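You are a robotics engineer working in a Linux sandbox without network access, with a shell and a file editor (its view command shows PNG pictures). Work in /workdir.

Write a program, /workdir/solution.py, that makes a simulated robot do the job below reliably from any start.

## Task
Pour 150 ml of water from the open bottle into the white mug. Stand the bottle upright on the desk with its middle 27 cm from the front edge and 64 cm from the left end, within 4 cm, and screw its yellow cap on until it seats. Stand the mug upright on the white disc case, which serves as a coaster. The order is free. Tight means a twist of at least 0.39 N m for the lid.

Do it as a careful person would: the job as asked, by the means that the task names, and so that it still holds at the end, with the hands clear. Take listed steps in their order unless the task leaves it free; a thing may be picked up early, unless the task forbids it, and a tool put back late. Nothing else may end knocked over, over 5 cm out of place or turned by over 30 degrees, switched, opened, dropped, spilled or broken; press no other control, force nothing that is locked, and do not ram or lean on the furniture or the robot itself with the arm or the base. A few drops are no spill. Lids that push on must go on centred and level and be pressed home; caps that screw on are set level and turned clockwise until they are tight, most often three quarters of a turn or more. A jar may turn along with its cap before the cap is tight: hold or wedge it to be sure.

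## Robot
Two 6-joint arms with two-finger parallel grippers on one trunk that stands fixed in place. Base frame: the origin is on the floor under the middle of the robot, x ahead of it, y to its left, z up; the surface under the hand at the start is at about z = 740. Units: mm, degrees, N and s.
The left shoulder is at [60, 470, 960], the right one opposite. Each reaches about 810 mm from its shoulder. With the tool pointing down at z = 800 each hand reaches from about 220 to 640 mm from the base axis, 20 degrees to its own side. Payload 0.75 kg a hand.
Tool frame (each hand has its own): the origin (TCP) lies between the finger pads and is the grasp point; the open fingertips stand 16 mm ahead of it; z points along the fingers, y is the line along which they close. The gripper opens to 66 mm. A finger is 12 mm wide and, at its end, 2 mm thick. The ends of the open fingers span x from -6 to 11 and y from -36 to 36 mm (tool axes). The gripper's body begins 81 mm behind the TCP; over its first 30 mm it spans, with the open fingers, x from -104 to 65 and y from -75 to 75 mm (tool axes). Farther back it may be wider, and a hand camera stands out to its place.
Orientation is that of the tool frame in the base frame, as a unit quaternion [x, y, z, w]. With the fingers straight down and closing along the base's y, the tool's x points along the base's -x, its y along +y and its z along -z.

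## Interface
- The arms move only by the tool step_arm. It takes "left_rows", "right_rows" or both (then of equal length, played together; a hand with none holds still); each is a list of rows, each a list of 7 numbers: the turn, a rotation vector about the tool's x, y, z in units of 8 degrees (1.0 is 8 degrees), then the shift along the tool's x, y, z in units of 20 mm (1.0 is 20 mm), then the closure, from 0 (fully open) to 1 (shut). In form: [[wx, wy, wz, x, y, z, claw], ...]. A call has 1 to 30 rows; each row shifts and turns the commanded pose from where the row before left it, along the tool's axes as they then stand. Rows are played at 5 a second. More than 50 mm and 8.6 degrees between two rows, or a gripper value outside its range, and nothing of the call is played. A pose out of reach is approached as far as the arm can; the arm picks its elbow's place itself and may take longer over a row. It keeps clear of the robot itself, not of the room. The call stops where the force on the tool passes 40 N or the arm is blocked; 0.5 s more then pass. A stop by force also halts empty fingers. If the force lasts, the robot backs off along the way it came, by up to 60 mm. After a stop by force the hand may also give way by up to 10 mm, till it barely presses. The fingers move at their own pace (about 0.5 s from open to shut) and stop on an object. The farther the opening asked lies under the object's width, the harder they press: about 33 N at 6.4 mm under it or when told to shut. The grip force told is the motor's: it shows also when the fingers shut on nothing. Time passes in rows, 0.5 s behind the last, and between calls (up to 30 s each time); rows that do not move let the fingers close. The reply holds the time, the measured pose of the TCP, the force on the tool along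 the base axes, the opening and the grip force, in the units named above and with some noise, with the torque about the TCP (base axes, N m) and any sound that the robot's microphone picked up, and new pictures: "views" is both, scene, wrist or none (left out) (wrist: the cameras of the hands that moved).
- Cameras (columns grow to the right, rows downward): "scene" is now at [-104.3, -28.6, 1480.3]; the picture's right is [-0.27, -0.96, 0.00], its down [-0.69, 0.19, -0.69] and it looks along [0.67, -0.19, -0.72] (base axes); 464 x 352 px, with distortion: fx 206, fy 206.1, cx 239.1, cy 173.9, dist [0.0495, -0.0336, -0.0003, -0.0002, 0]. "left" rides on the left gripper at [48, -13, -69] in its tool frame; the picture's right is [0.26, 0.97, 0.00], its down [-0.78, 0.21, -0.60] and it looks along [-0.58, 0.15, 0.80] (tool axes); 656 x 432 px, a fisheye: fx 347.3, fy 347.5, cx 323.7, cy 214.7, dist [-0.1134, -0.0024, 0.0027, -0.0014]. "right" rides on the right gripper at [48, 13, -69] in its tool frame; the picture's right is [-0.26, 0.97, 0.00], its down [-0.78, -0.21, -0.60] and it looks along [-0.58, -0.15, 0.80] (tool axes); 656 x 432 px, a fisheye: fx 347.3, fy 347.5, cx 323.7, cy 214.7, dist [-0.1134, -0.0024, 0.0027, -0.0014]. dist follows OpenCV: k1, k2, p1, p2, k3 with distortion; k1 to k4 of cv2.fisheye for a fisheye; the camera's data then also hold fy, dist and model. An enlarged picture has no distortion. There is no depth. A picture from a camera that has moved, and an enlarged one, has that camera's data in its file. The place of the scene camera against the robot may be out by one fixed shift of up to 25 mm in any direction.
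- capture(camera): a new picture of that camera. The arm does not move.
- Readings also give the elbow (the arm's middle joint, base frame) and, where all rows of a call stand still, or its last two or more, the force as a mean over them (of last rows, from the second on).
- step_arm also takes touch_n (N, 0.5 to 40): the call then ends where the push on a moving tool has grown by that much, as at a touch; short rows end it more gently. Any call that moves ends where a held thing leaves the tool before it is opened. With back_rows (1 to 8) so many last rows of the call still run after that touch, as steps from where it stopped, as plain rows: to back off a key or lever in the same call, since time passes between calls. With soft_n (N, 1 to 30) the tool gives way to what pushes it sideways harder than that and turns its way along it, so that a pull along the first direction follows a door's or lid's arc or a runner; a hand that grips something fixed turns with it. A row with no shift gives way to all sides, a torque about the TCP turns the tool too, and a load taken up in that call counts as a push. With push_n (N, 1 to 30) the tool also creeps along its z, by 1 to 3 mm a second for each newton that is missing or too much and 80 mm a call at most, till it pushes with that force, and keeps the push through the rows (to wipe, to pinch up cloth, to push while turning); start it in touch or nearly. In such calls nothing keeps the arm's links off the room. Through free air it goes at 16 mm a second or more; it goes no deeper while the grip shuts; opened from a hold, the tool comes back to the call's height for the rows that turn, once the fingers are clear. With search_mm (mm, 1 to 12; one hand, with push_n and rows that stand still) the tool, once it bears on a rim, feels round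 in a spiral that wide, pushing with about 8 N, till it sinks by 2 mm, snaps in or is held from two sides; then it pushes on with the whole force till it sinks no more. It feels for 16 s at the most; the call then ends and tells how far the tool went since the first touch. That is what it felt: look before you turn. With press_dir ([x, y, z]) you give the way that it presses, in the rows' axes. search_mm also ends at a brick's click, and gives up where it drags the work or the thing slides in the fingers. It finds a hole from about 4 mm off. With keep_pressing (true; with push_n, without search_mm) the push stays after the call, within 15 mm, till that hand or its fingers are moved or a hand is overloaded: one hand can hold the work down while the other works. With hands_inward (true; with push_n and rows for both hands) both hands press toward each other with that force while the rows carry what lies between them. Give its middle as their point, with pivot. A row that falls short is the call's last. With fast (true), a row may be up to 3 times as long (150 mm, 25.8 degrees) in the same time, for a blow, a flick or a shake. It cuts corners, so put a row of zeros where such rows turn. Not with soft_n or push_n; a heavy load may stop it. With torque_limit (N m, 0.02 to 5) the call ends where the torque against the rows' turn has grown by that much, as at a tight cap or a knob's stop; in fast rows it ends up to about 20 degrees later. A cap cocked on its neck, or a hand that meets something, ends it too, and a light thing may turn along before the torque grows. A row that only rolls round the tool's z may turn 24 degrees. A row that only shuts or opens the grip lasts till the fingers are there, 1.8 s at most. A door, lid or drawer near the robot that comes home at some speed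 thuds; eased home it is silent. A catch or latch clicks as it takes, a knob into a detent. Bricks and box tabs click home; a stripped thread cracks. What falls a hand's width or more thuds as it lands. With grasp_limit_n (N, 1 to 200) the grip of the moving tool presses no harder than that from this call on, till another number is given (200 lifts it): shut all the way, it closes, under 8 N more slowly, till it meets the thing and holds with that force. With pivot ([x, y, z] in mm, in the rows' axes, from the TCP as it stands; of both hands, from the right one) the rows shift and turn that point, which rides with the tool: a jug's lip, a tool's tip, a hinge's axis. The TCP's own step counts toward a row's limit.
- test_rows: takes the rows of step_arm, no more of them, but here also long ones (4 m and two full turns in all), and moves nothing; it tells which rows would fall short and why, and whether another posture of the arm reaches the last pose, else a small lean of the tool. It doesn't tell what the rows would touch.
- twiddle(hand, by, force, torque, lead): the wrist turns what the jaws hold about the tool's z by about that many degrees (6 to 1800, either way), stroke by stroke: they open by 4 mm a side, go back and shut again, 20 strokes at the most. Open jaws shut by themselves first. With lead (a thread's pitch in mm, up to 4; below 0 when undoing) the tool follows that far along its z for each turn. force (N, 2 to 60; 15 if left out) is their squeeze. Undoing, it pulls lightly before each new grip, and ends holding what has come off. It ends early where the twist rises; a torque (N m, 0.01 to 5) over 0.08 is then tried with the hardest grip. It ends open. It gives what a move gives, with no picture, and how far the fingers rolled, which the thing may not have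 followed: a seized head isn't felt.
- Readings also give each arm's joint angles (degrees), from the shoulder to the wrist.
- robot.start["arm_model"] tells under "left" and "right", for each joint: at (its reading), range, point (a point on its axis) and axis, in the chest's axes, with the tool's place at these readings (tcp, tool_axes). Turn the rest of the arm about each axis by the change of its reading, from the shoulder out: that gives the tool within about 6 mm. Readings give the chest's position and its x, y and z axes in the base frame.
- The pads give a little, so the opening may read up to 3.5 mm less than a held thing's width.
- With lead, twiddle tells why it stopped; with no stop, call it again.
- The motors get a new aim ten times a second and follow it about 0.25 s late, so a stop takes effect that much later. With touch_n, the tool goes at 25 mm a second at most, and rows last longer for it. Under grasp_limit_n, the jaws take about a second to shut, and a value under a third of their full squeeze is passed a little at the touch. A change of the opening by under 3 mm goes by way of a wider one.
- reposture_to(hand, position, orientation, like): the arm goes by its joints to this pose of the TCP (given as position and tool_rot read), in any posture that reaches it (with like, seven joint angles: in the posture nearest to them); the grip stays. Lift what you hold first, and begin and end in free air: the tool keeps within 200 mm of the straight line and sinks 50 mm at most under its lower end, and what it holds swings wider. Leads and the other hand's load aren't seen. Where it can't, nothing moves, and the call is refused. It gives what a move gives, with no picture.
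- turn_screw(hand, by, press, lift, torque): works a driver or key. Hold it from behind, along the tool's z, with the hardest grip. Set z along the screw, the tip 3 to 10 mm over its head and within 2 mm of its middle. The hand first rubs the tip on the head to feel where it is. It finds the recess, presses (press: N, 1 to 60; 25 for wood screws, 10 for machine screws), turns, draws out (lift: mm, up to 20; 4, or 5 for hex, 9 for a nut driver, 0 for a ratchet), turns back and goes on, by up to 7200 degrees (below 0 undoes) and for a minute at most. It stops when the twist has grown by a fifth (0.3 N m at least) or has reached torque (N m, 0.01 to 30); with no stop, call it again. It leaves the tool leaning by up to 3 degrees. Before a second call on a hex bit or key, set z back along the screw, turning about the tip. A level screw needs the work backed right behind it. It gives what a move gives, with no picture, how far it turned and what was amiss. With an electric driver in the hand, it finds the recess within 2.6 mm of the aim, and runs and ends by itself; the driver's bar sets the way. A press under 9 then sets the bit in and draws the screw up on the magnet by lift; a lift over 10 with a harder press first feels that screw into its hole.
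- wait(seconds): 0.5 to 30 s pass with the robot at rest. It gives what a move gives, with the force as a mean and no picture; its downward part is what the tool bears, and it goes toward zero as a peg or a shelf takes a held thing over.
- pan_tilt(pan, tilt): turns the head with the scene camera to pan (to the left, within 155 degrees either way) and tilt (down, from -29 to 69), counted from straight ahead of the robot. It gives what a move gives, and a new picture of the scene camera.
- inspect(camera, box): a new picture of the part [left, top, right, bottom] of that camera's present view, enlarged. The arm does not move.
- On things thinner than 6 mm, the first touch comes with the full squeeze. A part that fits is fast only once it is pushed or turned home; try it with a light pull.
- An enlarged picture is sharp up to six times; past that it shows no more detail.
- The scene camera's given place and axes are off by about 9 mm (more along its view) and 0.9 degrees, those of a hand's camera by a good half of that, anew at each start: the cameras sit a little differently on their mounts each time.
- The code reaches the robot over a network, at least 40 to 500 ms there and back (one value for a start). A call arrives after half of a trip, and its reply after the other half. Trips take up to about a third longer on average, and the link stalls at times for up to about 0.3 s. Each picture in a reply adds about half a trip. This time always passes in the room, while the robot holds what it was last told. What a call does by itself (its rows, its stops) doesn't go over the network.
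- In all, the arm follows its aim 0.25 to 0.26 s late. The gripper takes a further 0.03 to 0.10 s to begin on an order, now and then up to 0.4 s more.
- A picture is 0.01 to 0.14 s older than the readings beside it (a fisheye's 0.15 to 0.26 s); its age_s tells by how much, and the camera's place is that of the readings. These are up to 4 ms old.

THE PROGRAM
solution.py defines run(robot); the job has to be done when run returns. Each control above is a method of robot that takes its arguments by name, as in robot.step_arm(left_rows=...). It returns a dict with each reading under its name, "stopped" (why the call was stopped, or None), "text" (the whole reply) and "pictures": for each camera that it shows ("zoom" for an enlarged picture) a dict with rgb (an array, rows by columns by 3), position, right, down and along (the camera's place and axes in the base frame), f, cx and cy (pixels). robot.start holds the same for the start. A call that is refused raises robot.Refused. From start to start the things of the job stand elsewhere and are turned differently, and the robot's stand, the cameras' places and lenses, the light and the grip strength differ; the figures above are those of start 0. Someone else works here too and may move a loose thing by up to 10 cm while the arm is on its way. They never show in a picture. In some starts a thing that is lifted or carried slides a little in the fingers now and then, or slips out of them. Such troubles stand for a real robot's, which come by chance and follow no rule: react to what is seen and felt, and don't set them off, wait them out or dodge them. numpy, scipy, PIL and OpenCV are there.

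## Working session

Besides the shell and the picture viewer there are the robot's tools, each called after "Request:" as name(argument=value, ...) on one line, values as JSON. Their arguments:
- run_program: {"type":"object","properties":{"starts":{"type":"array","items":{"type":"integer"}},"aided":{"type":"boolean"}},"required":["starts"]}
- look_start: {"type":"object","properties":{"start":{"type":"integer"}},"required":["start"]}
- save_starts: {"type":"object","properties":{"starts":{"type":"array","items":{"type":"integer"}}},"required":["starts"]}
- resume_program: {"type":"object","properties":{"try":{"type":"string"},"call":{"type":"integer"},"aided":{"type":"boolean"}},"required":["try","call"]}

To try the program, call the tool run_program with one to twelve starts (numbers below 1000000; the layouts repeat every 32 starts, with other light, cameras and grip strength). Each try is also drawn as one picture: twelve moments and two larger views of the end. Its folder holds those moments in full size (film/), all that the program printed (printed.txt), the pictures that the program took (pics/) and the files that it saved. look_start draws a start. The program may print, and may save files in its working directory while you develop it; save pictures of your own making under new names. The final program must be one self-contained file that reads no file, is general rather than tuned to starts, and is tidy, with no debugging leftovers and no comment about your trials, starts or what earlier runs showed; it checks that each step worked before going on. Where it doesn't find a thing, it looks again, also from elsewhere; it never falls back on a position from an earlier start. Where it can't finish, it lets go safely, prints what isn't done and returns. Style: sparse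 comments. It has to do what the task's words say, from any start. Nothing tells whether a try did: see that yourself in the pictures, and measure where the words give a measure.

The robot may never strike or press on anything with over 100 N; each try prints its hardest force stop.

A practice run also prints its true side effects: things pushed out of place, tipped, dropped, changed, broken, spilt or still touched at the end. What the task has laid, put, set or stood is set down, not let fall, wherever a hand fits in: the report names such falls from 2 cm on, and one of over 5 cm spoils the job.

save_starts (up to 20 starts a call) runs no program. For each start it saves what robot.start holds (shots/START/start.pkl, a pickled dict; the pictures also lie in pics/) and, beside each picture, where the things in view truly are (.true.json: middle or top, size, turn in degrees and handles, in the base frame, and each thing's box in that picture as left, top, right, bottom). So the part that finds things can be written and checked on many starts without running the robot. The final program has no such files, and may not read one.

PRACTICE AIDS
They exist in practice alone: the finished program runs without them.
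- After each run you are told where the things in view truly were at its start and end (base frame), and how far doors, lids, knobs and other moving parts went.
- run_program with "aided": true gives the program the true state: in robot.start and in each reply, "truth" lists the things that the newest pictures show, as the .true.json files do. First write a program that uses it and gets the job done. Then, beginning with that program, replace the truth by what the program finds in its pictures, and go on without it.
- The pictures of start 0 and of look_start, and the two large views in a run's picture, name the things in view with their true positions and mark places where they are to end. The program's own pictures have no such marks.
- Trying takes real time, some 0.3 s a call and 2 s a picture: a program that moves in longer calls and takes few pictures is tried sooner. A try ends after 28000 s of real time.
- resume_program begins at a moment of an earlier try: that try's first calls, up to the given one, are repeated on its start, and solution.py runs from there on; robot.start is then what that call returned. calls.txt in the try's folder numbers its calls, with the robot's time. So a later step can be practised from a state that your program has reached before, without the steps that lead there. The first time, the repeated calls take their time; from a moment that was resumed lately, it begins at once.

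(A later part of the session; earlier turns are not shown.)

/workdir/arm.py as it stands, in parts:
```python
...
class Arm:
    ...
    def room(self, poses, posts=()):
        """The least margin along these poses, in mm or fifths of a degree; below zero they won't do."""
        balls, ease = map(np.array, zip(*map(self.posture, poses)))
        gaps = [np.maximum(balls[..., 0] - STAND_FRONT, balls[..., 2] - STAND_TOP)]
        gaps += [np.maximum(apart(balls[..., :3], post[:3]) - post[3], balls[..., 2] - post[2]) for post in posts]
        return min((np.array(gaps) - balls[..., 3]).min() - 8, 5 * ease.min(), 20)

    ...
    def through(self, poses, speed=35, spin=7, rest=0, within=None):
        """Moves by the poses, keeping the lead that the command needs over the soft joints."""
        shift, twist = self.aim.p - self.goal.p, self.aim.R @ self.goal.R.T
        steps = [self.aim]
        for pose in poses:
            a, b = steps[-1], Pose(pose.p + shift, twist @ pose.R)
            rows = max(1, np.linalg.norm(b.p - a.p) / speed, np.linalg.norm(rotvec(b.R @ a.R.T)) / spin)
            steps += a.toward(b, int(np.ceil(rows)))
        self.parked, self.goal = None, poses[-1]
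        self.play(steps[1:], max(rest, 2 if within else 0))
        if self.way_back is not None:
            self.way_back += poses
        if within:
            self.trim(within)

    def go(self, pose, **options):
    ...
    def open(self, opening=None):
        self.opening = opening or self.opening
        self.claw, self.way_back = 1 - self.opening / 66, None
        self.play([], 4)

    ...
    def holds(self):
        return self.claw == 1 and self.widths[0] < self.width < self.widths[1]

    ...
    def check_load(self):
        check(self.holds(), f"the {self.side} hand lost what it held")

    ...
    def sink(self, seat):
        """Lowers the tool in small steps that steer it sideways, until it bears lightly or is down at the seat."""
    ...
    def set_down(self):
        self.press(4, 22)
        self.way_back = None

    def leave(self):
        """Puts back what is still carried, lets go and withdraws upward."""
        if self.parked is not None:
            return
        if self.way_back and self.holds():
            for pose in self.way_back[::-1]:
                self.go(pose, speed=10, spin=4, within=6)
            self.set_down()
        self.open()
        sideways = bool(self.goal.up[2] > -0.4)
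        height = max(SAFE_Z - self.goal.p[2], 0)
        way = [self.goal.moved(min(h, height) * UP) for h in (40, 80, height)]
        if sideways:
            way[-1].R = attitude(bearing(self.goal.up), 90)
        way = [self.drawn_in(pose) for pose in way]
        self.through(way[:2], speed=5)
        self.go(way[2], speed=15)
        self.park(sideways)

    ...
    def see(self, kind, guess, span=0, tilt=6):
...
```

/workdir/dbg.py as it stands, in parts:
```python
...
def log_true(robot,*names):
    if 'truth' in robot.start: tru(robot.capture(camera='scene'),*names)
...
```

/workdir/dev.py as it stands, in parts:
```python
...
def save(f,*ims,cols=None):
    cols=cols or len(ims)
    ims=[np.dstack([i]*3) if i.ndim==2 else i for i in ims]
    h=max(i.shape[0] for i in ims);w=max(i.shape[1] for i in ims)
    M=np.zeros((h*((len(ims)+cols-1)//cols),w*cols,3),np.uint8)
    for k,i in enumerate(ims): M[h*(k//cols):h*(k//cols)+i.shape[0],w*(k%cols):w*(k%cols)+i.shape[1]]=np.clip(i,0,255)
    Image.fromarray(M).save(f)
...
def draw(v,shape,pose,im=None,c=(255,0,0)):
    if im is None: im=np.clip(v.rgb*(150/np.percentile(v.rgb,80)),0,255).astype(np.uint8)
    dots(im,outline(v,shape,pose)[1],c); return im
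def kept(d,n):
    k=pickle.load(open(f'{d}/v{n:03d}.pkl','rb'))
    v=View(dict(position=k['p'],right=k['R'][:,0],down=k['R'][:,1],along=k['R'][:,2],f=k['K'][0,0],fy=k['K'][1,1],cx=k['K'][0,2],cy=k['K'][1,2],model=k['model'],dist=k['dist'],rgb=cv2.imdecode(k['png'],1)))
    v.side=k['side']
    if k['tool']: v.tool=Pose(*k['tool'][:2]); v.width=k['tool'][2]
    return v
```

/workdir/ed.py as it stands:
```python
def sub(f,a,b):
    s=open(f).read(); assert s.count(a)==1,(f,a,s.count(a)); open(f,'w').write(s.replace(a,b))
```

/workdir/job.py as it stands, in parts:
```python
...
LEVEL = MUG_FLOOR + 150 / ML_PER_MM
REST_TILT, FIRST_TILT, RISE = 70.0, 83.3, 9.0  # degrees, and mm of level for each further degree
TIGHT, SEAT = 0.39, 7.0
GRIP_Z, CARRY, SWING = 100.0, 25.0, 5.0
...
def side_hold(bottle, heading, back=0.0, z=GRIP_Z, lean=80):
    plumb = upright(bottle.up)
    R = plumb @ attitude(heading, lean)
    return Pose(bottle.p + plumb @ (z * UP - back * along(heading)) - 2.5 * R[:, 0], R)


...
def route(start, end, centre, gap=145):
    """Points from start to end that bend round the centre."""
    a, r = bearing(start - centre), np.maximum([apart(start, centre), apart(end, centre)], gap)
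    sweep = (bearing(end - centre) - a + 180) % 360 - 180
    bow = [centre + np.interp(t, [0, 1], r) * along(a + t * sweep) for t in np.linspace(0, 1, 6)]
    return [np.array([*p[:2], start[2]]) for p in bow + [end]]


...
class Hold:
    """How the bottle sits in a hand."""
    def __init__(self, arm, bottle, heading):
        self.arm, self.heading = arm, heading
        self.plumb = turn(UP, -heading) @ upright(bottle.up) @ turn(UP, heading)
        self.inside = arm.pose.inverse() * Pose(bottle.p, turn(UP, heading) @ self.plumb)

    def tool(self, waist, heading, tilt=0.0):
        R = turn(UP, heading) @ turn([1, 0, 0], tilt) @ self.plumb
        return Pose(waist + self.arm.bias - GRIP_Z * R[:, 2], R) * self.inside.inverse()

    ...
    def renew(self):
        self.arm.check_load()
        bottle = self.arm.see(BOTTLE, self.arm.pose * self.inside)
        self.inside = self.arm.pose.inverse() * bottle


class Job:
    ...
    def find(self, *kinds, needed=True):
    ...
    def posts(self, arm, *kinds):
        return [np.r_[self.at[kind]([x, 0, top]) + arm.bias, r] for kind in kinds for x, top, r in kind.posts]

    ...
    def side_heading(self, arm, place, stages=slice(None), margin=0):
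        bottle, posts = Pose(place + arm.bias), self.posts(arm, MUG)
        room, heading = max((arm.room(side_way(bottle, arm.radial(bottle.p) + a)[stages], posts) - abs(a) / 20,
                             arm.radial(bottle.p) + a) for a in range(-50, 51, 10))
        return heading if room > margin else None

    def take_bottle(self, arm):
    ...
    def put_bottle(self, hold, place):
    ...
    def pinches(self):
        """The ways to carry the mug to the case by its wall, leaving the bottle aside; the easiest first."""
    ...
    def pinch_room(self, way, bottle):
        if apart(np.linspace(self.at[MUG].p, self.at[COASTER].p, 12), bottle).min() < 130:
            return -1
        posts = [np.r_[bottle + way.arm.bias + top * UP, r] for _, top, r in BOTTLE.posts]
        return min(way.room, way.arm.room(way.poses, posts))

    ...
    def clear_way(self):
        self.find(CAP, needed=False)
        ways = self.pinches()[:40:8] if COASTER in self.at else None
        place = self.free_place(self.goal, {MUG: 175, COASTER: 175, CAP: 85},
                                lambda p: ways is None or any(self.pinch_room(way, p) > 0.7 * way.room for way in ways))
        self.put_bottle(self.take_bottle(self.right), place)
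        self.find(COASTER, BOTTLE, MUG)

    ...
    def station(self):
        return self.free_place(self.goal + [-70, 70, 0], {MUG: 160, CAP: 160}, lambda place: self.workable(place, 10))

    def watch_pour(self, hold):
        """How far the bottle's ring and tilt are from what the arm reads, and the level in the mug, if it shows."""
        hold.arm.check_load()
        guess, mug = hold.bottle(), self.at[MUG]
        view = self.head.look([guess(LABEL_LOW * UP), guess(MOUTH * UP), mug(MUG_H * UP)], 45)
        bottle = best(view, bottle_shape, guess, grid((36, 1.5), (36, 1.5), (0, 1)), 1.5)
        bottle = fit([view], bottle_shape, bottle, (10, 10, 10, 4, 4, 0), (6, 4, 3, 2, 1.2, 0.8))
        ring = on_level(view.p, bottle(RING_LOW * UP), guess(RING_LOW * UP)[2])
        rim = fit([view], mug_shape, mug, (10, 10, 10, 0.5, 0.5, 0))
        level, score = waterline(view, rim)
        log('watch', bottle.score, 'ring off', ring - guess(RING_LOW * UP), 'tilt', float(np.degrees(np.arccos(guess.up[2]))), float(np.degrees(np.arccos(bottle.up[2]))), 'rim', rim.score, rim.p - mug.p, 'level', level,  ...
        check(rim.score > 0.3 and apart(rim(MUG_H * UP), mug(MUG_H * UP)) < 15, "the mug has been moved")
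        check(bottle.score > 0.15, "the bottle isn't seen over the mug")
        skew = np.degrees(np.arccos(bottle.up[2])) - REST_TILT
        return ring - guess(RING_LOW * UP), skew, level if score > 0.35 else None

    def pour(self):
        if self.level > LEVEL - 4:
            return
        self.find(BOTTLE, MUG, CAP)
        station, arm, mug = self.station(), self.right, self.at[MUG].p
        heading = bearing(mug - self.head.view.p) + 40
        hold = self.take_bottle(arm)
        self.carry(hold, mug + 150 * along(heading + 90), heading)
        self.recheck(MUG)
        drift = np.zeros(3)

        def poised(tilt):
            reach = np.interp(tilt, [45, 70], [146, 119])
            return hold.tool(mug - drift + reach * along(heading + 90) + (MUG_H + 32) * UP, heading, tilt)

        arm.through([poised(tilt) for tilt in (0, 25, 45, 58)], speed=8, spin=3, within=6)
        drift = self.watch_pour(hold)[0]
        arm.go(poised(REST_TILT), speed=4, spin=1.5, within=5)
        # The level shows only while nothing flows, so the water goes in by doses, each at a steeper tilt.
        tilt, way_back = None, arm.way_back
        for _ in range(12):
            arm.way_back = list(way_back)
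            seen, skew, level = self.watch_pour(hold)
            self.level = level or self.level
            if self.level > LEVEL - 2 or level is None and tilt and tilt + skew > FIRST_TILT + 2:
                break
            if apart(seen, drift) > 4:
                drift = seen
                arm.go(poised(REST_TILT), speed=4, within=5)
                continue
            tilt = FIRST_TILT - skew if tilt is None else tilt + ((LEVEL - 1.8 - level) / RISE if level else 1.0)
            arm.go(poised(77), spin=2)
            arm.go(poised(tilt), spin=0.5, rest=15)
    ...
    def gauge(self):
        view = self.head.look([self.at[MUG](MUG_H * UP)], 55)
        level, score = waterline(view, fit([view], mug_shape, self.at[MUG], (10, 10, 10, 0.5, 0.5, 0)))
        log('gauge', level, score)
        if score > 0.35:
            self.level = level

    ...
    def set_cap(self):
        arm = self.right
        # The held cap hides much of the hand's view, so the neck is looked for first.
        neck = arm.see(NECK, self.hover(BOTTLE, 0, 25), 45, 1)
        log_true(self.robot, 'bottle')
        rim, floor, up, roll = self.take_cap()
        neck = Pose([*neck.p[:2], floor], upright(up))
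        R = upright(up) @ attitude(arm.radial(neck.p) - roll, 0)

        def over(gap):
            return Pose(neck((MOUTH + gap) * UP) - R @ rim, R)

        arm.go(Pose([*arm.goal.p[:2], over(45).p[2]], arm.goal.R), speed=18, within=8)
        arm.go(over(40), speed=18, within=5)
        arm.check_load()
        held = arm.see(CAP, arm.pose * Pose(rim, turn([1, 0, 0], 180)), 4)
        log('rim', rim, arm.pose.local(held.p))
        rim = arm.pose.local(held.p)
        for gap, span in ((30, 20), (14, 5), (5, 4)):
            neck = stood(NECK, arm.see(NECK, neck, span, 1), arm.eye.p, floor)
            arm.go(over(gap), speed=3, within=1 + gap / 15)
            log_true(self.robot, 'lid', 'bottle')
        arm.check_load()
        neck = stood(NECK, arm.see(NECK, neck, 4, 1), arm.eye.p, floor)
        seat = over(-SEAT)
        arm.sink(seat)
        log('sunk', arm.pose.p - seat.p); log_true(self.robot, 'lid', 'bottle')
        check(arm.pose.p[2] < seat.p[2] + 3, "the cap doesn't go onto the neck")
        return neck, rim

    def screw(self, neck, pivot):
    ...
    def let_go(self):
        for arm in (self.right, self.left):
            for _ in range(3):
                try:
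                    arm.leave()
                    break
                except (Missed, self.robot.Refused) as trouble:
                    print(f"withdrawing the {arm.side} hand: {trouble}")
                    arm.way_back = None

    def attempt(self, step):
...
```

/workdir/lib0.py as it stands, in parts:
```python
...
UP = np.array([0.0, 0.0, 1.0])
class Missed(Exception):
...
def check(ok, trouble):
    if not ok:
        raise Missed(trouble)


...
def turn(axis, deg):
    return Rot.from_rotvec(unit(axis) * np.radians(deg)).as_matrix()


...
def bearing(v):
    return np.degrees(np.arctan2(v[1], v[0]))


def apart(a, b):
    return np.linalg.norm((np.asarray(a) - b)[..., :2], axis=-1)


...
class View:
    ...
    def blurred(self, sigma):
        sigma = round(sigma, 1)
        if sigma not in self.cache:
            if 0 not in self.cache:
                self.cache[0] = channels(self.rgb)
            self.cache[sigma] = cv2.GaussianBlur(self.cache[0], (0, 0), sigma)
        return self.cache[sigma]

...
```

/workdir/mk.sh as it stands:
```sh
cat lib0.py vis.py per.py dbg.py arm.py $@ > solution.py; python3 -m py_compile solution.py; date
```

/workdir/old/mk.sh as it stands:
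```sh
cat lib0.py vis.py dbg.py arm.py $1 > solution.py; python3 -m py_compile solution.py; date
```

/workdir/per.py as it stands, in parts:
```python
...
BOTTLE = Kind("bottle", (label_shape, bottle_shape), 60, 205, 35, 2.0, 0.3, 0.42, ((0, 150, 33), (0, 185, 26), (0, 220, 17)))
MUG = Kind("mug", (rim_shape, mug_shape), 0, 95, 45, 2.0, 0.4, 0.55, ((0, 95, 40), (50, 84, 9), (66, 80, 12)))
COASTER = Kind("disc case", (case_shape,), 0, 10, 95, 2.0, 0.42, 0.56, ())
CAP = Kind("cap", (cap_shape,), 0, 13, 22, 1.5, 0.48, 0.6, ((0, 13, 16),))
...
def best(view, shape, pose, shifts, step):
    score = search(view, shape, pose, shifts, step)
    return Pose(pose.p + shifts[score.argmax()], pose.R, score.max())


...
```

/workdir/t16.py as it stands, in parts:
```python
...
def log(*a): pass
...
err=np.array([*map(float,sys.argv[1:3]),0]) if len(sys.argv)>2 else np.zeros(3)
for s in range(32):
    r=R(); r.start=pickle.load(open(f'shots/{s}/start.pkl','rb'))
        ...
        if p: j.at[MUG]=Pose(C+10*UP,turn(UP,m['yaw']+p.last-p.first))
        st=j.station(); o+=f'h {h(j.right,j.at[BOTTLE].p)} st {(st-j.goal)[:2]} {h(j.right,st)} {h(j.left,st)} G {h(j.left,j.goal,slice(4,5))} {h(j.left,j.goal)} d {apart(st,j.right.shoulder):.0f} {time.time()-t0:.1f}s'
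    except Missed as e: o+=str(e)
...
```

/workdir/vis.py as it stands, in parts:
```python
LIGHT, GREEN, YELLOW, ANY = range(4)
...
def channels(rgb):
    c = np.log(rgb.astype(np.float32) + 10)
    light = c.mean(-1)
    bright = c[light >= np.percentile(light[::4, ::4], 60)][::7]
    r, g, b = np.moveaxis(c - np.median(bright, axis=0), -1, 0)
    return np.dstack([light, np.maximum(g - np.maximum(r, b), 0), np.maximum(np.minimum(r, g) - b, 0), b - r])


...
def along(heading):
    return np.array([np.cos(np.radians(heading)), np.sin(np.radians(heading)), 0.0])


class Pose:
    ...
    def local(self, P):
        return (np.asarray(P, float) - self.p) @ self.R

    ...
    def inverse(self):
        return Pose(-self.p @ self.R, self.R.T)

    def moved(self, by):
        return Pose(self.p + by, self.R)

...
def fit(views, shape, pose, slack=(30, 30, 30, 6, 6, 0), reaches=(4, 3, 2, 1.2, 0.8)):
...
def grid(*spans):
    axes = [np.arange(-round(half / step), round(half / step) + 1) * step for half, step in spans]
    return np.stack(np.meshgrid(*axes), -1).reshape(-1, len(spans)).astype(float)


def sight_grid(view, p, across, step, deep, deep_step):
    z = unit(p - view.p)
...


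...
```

View /workdir/pics/m.png

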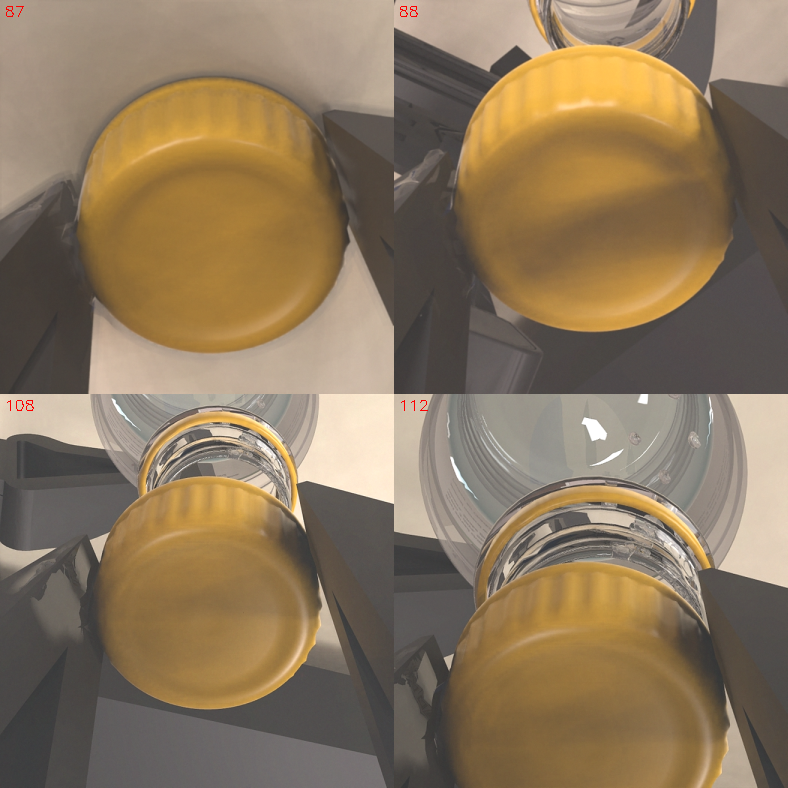

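```bash
cd /workdir && grep -n "see cap\|^rim\|MISSED\|TRUE.*lid" runs/022_start24/log.txt | cut -c1-150 | head -24; cat > t29.py <<'E'
from dev import *
d='runs/022_start24'
ims=[]
for n in (87,88):
    v=kept(d,n)
    for tilt in (3,6):
        guess=v.tool*Pose([0,0,19],turn([1,0,0],180))
        g=1.5
        f=best(v,cap_shape,guess,sight_grid(v,guess(6*UP),6,g,4,3*g),g)
        f=fit([v],cap_shape,f,(30,30,30,tilt,tilt,0),g*np.array([2.5,2,1.5,1,.6,.4]))
        print(n,v.tool.local(f.p),(v.tool.R.T@f.up)*57.3,f.score)
    ims.append(draw(v,cap_shape,f))
    ims.append(v.blurred(.8)[...,YELLOW]*150)
save('pics/m.png',*[cv2.resize(np.float32(i),None,fx=.6,fy=.6) for i in ims],cols=2)
E
python3 t29.py
```

```text
296:   see cap [ 317.7 -202.7  740.8] [-1.5  0.2] 0.85 in tool [ 34.  -13.8  65.6]
300:   see cap [ 313.4 -202.8  736.5] [-1.6  0.7] 0.89 in tool [-3.9  0.8 43.7]
304:   see cap [ 311.3 -199.6  736.6] [-1.8  1.2] 0.81 in tool [-4.5 -1.6 19.4]
310:   TRUE lid [309.0, -200.0, 747.0] [32.0, 32.0, 13.0] -90.0 0 [740.0, 753.0]
312:   see cap [ 310.1 -198.2  737.1] [-2.   1.6] 0.72 in tool [-1.   0.1  5.7]
319:   see cap [332.9 -39.  996.1] [-3.6  1.4] 0.25 in tool [-1.4 -0.   6.2]
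320:MISSED the right hand's camera lost sight of the cap
323:   TRUE lid [326.0, -38.0, 1007.0] [32.0, 32.0, 13.0] -79.0 2 [999.0, 1014.0]
398:   see cap [ 317.4 -202.9  741.2] [-1.3 -0.3] 0.86 in tool [ 34.3 -14.4  64.1]
402:   see cap [ 312.8 -202.8  736.5] [-1.4  0.1] 0.87 in tool [-3.8  0.9 43.1]
407:   see cap [ 310.8 -199.9  736.4] [-1.7  0.7] 0.82 in tool [-3.5 -0.5 19.8]
412:   TRUE lid [309.0, -201.0, 747.0] [32.0, 32.0, 13.0] -91.0 0 [740.0, 753.0]
414:   see cap [ 310.  -198.3  736.8] [-2.  1.] 0.72 in tool [-0.8  0.2  6. ]
421:   see cap [331.9 -41.3 996. ] [-3.6  0.8] 0.25 in tool [-1.1  0.   6.3]
422:MISSED the right hand's camera lost sight of the cap
425:   TRUE lid [325.0, -40.0, 1007.0] [32.0, 32.0, 13.0] -79.0 2 [999.0, 1014.0]
500:   see cap [ 316.9 -204.6  740.5] [-2.   0.4] 0.8 in tool [ 33.3 -13.9  65.3]
504:   see cap [ 313.  -204.1  736.9] [-1.8  0.7] 0.88 in tool [-3.2  0.9 43. ]
509:   see cap [ 311.  -201.3  736.5] [-2.   1.3] 0.83 in tool [-3.8 -0.3 20.2]
514:   TRUE lid [309.0, -202.0, 747.0] [32.0, 32.0, 13.0] -91.0 0 [740.0, 753.0]
516:   see cap [ 310.1 -199.8  737.1] [-2.4  1.6] 0.7 in tool [-0.9  0.2  5.8]
523:   see cap [334.  -36.3 986.3] [-3.   2.3] 0.26 in tool [-1.2  0.   6.3]
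524:MISSED the right hand's camera lost sight of the cap
527:   TRUE lid [328.0, -35.0, 997.0] [32.0, 32.0, 13.0] -79.0 2 [989.0, 1004.0]
87 [-0.9   0.13 18.72] [ -0.45  -0.04 -57.3 ] 0.6939907148480415
87 [-0.81  0.15 18.61] [ -1.06  -0.63 -57.29] 0.7267085968383721
88 [-1.29  0.02 19.25] [ -0.29  -0.08 -57.3 ] 0.24913526020679808
88 [-1.19  0.03 19.15] [ -1.    -0.29 -57.29] 0.25011115574410986
```

View /workdir/pics/m.png

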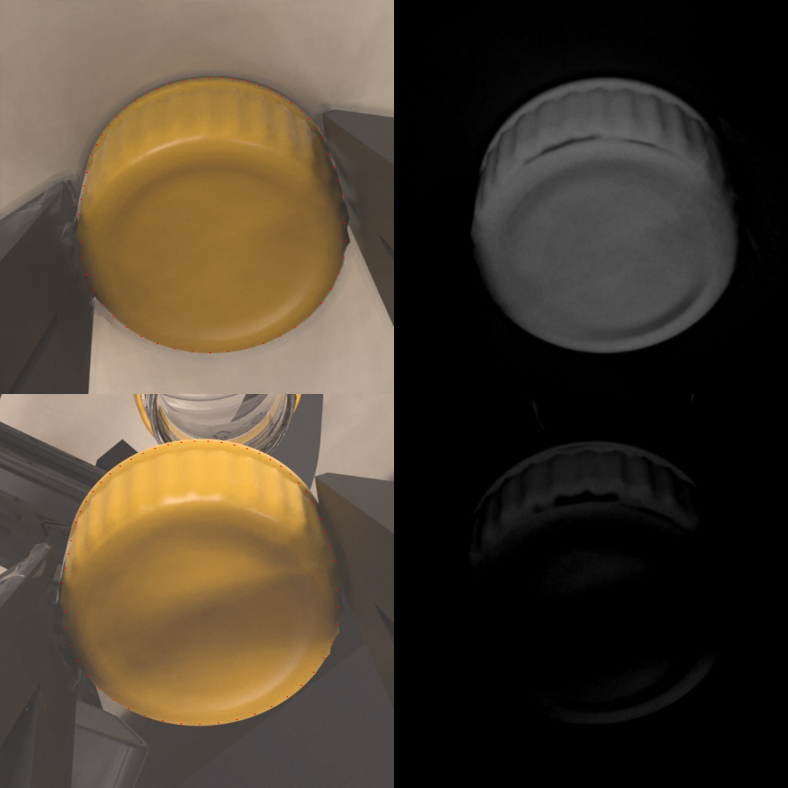

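```bash
cd /workdir && cat ed.py && cat > p6.py <<'E'
from ed import sub
sub('vis.py','''    bright = c[light >= np.percentile(light[::4, ::4], 60)][::7]
''','''    some = c[::3, ::3].reshape(-1, 3)
    colour = np.ptp(some, axis=1)
    pale = some[colour <= max(0.6, np.percentile(colour, 20))]
    bright = pale[pale.mean(1) >= np.percentile(pale.mean(1), 60)]
''')
sub('arm.py','''        if self.way_back and self.holds():
            for pose in self.way_back[::-1]:
                self.go(pose, speed=10, spin=4, within=6)
            self.set_down()
''','''        if self.way_back is not None and self.holds():
            while self.way_back:
                rest = self.way_back[:-1]
                self.go(self.way_back[-1], speed=10, spin=4, within=8)
                self.way_back = rest
            self.set_down()
''')
sub('arm.py','''        if self.way_back is not None:
            self.way_back += poses
''','''        if self.way_back:
            self.way_back = self.way_back + poses
''')
sub('job.py','''    """Points from start to end that bend round the centre."""
    a, r = bearing(start - centre), np.maximum([apart(start, centre), apart(end, centre)], gap)
    sweep = (bearing(end - centre) - a + 180) % 360 - 180
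    bow = [centre + np.interp(t, [0, 1], r) * along(a + t * sweep) for t in np.linspace(0, 1, 6)]
    return [np.array([*p[:2], start[2]]) for p in bow + [end]]
''','''    """Points from start to end that bend round the near side of the centre."""
    ends = [(max(apart(p, centre), gap), bearing(p - centre) % 360) for p in (start, end)]
    bow = [centre + r * along(a) for r, a in np.linspace(*ends, 8)]
    return [np.array([*p[:2], start[2]]) for p in bow + [end]]
''')
sub('job.py','''        self.arm.check_load()
        bottle = self.arm.see(BOTTLE, self.arm.pose * self.inside)
        self.inside = self.arm.pose.inverse() * bottle
''','''        """Looks how the bottle sits now. It hangs low over the desk, so after a mishap it can go down right here."""
        self.arm.way_back = []
        self.arm.check_load()
        self.inside = self.arm.pose.inverse() * self.arm.see(BOTTLE, self.arm.pose * self.inside)
        slid = np.linalg.norm(self.inside(GRIP_Z * UP) - self.waist)
        log('slid', slid, self.arm.width)
        check(slid < 10, "the bottle has slid in the fingers")
''')
sub('job.py','''turn(UP, heading) @ self.plumb)

    def tool''','''turn(UP, heading) @ self.plumb)
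        self.waist = self.inside(GRIP_Z * UP)

    def tool''')
sub('job.py','''        station, arm, mug = self.station(), self.right, self.at[MUG].p
        heading = bearing(mug - self.head.view.p) + 40
        hold = self.take_bottle(arm)
''','''        station, arm = self.station(), self.left
        if self.side_heading(arm, self.at[BOTTLE].p, margin=10) is None:
            self.put_bottle(self.take_bottle(self.right), station)
            self.find(BOTTLE, MUG)
        mug = self.at[MUG].p
        heading = bearing(mug - self.head.view.p) - 25
        hold = self.take_bottle(arm)
''')
sub('job.py','''        arm.through([poised(tilt) for tilt in (0, 25, 45, 58)], speed=8, spin=3, within=6)
''','''        arm.way_back = [arm.goal]
        arm.through([poised(tilt) for tilt in (0, 25, 45, 58)], speed=8, spin=3, within=6)
''')
sub('job.py','''        for _ in range(12):
            arm.way_back = list(way_back)
''','''        for _ in range(16):
            arm.way_back = way_back
''')
sub('job.py','tilt + skew > FIRST_TILT + 2:','tilt + skew > FIRST_TILT + 6.5:')
sub('job.py','70.0, 83.3, 9.0','70.0, 82.0, 9.0')
sub('job.py','level if score > 0.35 else None','level if score > 0.5 else None')
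sub('job.py','        if score > 0.35:\n','        if score > 0.5:\n')
sub('job.py','''        seat = over(-SEAT)
        arm.sink(seat)
        log('sunk', arm.pose.p - seat.p); log_true(self.robot, 'lid', 'bottle')
        check(arm.pose.p[2] < seat.p[2] + 3, "the cap doesn't go onto the neck")
        return neck, rim
''','''        # One camera tells the place least well along the tool's x, so the cap is tried that way first.
        for x, y in ((0.5, 0), (3, 0), (-2, 0), (0.5, 2.5), (0.5, -2.5), (5.5, 0), (-4.5, 0)):
            seat = over(-SEAT).moved(R @ [x, y, 0])
            if y or x != 0.5:
                arm.go(seat.moved((SEAT + 5) * UP), speed=3, within=1.5)
            arm.sink(seat)
            arm.check_load()
            log('sunk', arm.pose.p - seat.p); log_true(self.robot, 'lid', 'bottle')
            if arm.pose.p[2] < seat.p[2] + 4.5:
                return neck, rim
        raise Missed("the cap doesn't go onto the neck")
''')
sub('job.py','''            for _ in range(3):
                try:
                    arm.leave()
                    break
                except (Missed, self.robot.Refused) as trouble:
                    print(f"withdrawing the {arm.side} hand: {trouble}")
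                    arm.way_back = None
''','''            for _ in range(8):
                try:
                    arm.leave()
                    break
                except (Missed, self.robot.Refused) as trouble:
                    print(f"withdrawing the {arm.side} hand: {trouble}")
''')
E
python3 p6.py && python3 t29.py && cat > t30.py <<'E'
import re
src=open('t16.py').read()
src=src.replace("st=j.station();","st=j.station(); mug=j.at[MUG].p; hd=bearing(mug-[-104,0,0])-25; L=j.left; b=Pose(j.at[BOTTLE].p+err); hh=j.side_heading(L,j.at[BOTTLE].p,margin=10); o+=f'LEFT {h(L,j.at[BOTTLE].p,slice(None),10)} '; o+=pr(j,L,hh if hh is not None else j.side_heading(L,st),j.at[BOTTLE].p if hh is not None else st,mug,hd);")
src=src.replace("for s in range(32):","""def pr(j,L,h0,p,mug,hd):
    b=Pose(p+err); L.pose=side_hold(b,h0); hold=Hold(L,b,h0)
    pts=route(np.array([*p[:2],865]),mug+150*along(hd+90),mug); hs=np.linspace(h0,hd,len(pts))
    r=[L.room([hold.tool(q,a)],j.posts(L,MUG)) for q,a in zip(pts,hs)]
    r2=[L.room([hold.tool(mug+np.interp(t,[45,70],[146,119])*along(hd+90)+127*UP,hd,t)],j.posts(L,MUG)) for t in (0,25,45,70,86)]
    return f'carry {min(r):.0f} pour {min(r2):.0f} | '
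for s in range(32):""")
exec(src)
E
python3 t30.py | cut -c1-150
```

```text
def sub(f,a,b):
    s=open(f).read(); assert s.count(a)==1,(f,a,s.count(a)); open(f,'w').write(s.replace(a,b))
87 [-0.89  0.13 18.7 ] [ -0.5   -0.08 -57.3 ] 0.6998908225713032
87 [-0.81  0.17 18.61] [ -0.98  -0.93 -57.28] 0.7305953845913921
88 [-0.76  0.18 18.4 ] [ -0.46  -0.15 -57.3 ] 0.7370700189577681
88 [-0.68  0.19 18.32] [ -1.21  -0.5  -57.29] 0.7346799086247172
0 [0 0] ('l', 12, -10, -15, -1, 30) LEFT 10 carry 9 pour 11 | h 40 st [-70.  80.] 30 -20 G 0 0 d 503 1.1s
1 [ 50 -50] clear h 20 to [-110.   40.] ('r', 16, 20, 0, -1, 37) LEFT -10 carry 17 pour 9 | h 40 st [-70.  80.] 30 -10 G 0 10 d 490 2.7s
2 [0 0] ('l', 13, -10, -15, -1, 30) LEFT 10 carry 9 pour 11 | h 30 st [-70.  80.] 30 -20 G 0 0 d 502 1.1s
3 [ 50 -50] ('r', 10, -20, 0, 1, 37) LEFT None carry 20 pour 11 | h 10 st [-70.  80.] 30 -10 G 0 10 d 490 0.9s
4 [0 0] clear h 30 to [0. 0.] ('l', 20, -20, 0, 1, 37) LEFT 0 carry 11 pour 11 | h 40 st [-70.  80.] 30 -20 G 0 0 d 502 2.5s
5 [ 0 50] clear h 10 to [0. 0.] ('l', 20, 0, -15, -1, 22) LEFT -10 carry 19 pour 11 | h 30 st [-120.   80.] 30 -40 G 0 -10 d 524 2.8s
6 [ 0 50] clear h 10 to [0. 0.] ('l', 13, 0, 0, 1, 22) LEFT -10 carry 17 pour 2 | h 30 st [-120.   80.] 30 -40 G 0 -10 d 524 2.9s
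7 [ 0 50] ('l', 14, 0, 0, -1, 22) LEFT 10 carry 9 pour 11 | h 20 st [-120.   80.] 30 -40 G 0 -10 d 524 1.4s
8 [0 0] ('l', 20, -20, 0, 1, 37) LEFT -10 carry 14 pour 11 | h 40 st [-70.  80.] 30 -20 G 0 0 d 503 1.1s
9 [  0 -50] clear h 30 to [0. 0.] ('r', 13, -10, 0, 1, 30) LEFT -10 carry 20 pour 11 | h 40 st [-70.  80.] 40 -20 G 0 -10 d 460 2.7s
10 [ 0 50] clear h 10 to [0. 0.] ('l', 20, 0, -15, -1, 22) LEFT -10 carry 19 pour 11 | h 30 st [-120.   80.] 30 -40 G 0 -10 d 524 2.6s
11 [0 0] ('l', 20, -30, 0, 1, 37) LEFT 10 carry 10 pour 11 | h 30 st [-70.  80.] 30 -20 G 0 0 d 502 1.1s
12 [0 0] clear h 20 to [0. 0.] ('l', 20, -20, 0, 1, 37) LEFT 0 carry 11 pour 11 | h 40 st [-70.  80.] 30 -20 G 0 0 d 502 2.6s
13 [0 0] clear h 10 to [0. 0.] ('l', 16, -60, 0, 1, 37) LEFT 0 carry 11 pour 11 | h 40 st [-70.  80.] 30 -20 G 0 0 d 503 2.5s
14 [  0 -50] there is no free place for the bottle
15 [0 0] ('l', 13, 0, -15, -1, 30) LEFT 10 carry 13 pour 11 | h 30 st [-70.  80.] 30 -20 G 0 0 d 503 1.2s
16 [0 0] ('l', 20, 30, 0, -1, 37) LEFT None carry 20 pour 11 | h 30 st [-70.  80.] 30 -20 G 0 0 d 502 1.3s
17 [0 0] clear h 20 to [0. 0.] ('l', 20, 20, 0, -1, 37) LEFT 0 carry 11 pour 11 | h 40 st [-70.  80.] 30 -20 G 0 0 d 502 2.6s
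18 [0 0] ('l', 12, 0, -15, -1, 30) LEFT 10 carry 9 pour 11 | h 40 st [-70.  80.] 30 -20 G 0 0 d 503 1.2s
19 [0 0] clear h 30 to [-100.   50.] ('r', 15, 20, 0, -1, 44) LEFT -20 carry 17 pour 2 | h 40 st [-70.  80.] 30 -20 G 0 0 d 502 3.3s
20 [ 0 50] ('l', 14, -30, 0, -1, 22) LEFT 10 carry 9 pour 11 | h 20 st [-120.   80.] 30 -40 G 0 -10 d 524 1.5s
21 [  0 -50] clear h 30 to [0. 0.] ('r', 14, -10, 0, 1, 22) LEFT -10 carry 20 pour 11 | h 40 st [-70.  80.] 40 -20 G 0 -10 d 460 2.7s
22 [0 0] ('l', 12, 30, 15, 1, 30) LEFT 10 carry 9 pour 2 | h 30 st [-70.  80.] 30 -20 G 0 0 d 502 1.2s
23 [0 0] ('l', 20, -60, 0, 1, 37) LEFT None carry 20 pour 11 | h 20 st [-70.  80.] 30 -20 G 0 0 d 502 1.1s
24 [0 0] clear h 20 to [0. 0.] ('l', 20, -20, 0, 1, 37) LEFT 0 carry 11 pour 11 | h 40 st [-70.  80.] 30 -20 G 0 0 d 503 2.5s
25 [  0 -50] ('r', 19, -30, 0, 1, 30) LEFT None carry 20 pour 11 | h 30 st [-70.  80.] 40 -20 G 0 -10 d 460 1.2s
26 [  0 -50] ('r', 20, 0, -15, 1, 30) LEFT None carry 20 pour 11 | h 40 st [-70.  80.] 40 -20 G 0 -10 d 461 1.2s
27 [ 50 -50] clear h 20 to [0. 0.] ('r', 8, 0, -15, -1, 30) LEFT 10 carry 20 pour 11 | h 40 st [-70.  80.] 30 -10 G 0 10 d 491 1.9s
28 [  0 -50] clear h 30 to [0. 0.] ('l', 18, -50, 15, 1, 44) LEFT -10 carry 20 pour 11 | h 40 st [-70.  80.] 40 -20 G 0 -10 d 460 2.7s
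29 [ 0 50] ('l', 20, 0, 15, 1, 22) LEFT 20 carry 9 pour 11 | h 0 st [-120.   80.] 30 -40 G 0 -10 d 524 1.4s
30 [0 0] clear h 20 to [0. 0.] ('l', 20, -20, 0, 1, 37) LEFT 0 carry 11 pour 11 | h 40 st [-70.  80.] 30 -20 G 0 0 d 502 2.4s
31 [  0 -50] clear h 30 to [0. 0.] ('l', 20, -60, -15, -1, 50) LEFT -10 carry 20 pour 11 | h 40 st [-70.  80.] 40 -20 G 0 -10 d 460 2.5s
```

```bash
cd /workdir && sed -i 's/self.head.view.p) - 25/self.head.view.p) - 30/' job.py && sed -i 's/-104,0,0\])-25/-104,0,0])-30/' t30.py && cat > t31.py <<'E'
src=open('t16.py').read().split("    try:")[0].replace("for s in range(32):","for s in (14,):")
exec(src)
print(j.at[MUG].p,m['yaw'],j.at[BOTTLE].p,j.at[COASTER].p,j.goal)
for w in j.pinches()[:40]: print(f(w),round(j.pinch_room(w,j.at[BOTTLE].p)),round(j.pinch_room(w,j.goal)))
places=j.goal+grid((220,10),(220,10),(0,1)); places=places[(places[:,0]<j.goal[0]+45)&(places[:,1]>j.goal[1]-25)]
ok=[p for p in places if all(apart(p,j.at[k].p)>g for k,g in {MUG:175,COASTER:175,CAP:85}.items()) and j.side_heading(j.right,p,margin=8) is not None]
print(len(ok),np.array(ok)[:,:2].tolist())
E
python3 t31.py | cut -c1-1500
```

```text
[415.7  51.9 740. ] -95.0 [406. -84. 740.] [540. -50. 740.] [ 390. -170.  740.]
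('l', 18, -20, 15, 1, 44) -1 5
('l', 18, -30, -15, -1, 44) -1 18
('l', 18, -30, 15, 1, 44) -1 13
('l', 18, -40, -15, -1, 44) -1 18
('l', 18, -40, 15, 1, 44) -1 18
('l', 18, -30, -15, -1, 50) -1 18
('l', 18, -50, -15, -1, 44) -1 18
('l', 18, -50, 15, 1, 44) -1 18
('l', 18, -20, 15, -1, 55) -1 -17
('l', 17, -20, 0, -1, 50) -1 -10
('r', 13, -10, 0, -1, 22) -1 8
('l', 18, -60, -15, -1, 44) -1 18
('l', 18, -60, 15, 1, 44) -1 18
('l', 17, -30, 0, -1, 50) -1 -4
('l', 16, 20, 0, 1, 50) -1 -11
('l', 17, -20, -15, -1, 50) -1 8
('r', 13, -10, -15, -1, 22) -1 8
('l', 17, -40, 0, -1, 50) -1 0
('l', 16, -20, 0, 1, 50) -1 4
('l', 18, -60, 15, 1, 50) -1 0
('l', 16, 20, 15, 1, 50) -1 8
('l', 17, -50, 0, 1, 50) -1 17
('l', 17, -40, -15, -1, 50) -1 17
('r', 12, -20, 0, -1, 22) -1 8
('l', 16, -10, 15, -1, 55) -1 -13
('l', 16, -30, 0, 1, 50) -1 9
('l', 16, -40, 0, 1, 50) -1 14
('l', 17, -60, 0, 1, 50) -1 17
('l', 16, -20, 15, 1, 50) -1 -14
('l', 17, -50, 15, 1, 50) -1 -4
('l', 14, -20, 0, 1, 44) -1 14
('l', 16, -50, 0, -1, 50) -1 5
('r', 12, -20, -15, -1, 22) -1 8
('l', 16, -30, 15, 1, 50) -1 -6
('l', 16, -40, 15, 1, 50) -1 -6
('l', 14, -30, 0, 1, 44) -1 14
('l', 14, 30, 0, 1, 44) -1 12
('l', 14, -30, 0, -1, 44) -1 12
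('l', 16, -50, -15, -1, 50) -1 16
('r', 12, -10, 0, -1, 30) -1 8
169 [[380.0, -190.0], [390.0, -190.0], [400.0, -190.0], [410.0, -190.0], [420.0, -190.0], [430.0, -190.0], [250.0, -180.0], [260.0, -180.0], [360.0, -180.0], [370.0, -180.0], [380.0, -180.0], [390.0, -180.0], [400.0, -180.0], [410.0, -180.0], [420.0, -180.0], [250.0, -170.0], [260.0, -170.0], [270.0, -170.0], [280.0, -170.0], [340.0, -170.0], [350.0, -170.0], [360.0, -170.0], [370.0, -170.0], [380.0, -170.0], [390.0, -170.0], [400.0, -170.0], [410.0, -170.0], [250.0, -160.0], [260.0, -160.0], [270.0, -160.0], [280.0, -160.0], [290.0, -160.0], [300.0, -160.0], [310.0, -160.0], [320.0, -160.0], [330.0, -160.0], [340.0, -160.0], [350.0, -160.0], [360.0, -160.0], [370.0, -160.0], [380.0, -160.0], [390.0, -160.0], [400.0, -160.0], [240.0, -150.0], [250.0, -150.0], [260.0, -150.0], [270.0, -150.0], [280.0, -150.0], [290.0, -150.0], [300.0, -150.0], [310.0, -150.0], [320.0, -150.0], [330.0, -150.0], [340.0, -150.0], [350.0, -150.0], [360.0, -150.0], [370.0, -150.0], [380.0, -150.0], [390.0, -150.0], [240.0, -140.0], [250.0, -140.0], [260.0, -140.0], [270.0, -140.0], [280.0, -140.0], [290.0, -140.0], [300.0, -140.0], [310.0, -140.0], [320.0, -140.0], [330.0, -140.0], [340.0, -140.0], [350.0, -140.0], [360.0, -140.0], [370.0, -140.0], [380.0, -140.0], [240.0, -130.0], [250.0, -130.0], [260.0, -130.0], [270.0, -130.0], [280.0, -130.0], [290.0, -130.0], [300.0, -130.0], [310.0, -130.0], [320.0, -130.0], [330.0, -130.0], [340.0, -130.0], [350.0, -130.0], [360.0, -130.0], [370.0, -130.0],
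```

```bash
cd /workdir && sed -i 's/self.pinches()\[:40:8\]/self.pinches()[:40]/' job.py && sed -i 's/\[:40:8\]/[:40]/' t16.py && sh mk.sh job.py
```

```text
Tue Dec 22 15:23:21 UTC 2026
```

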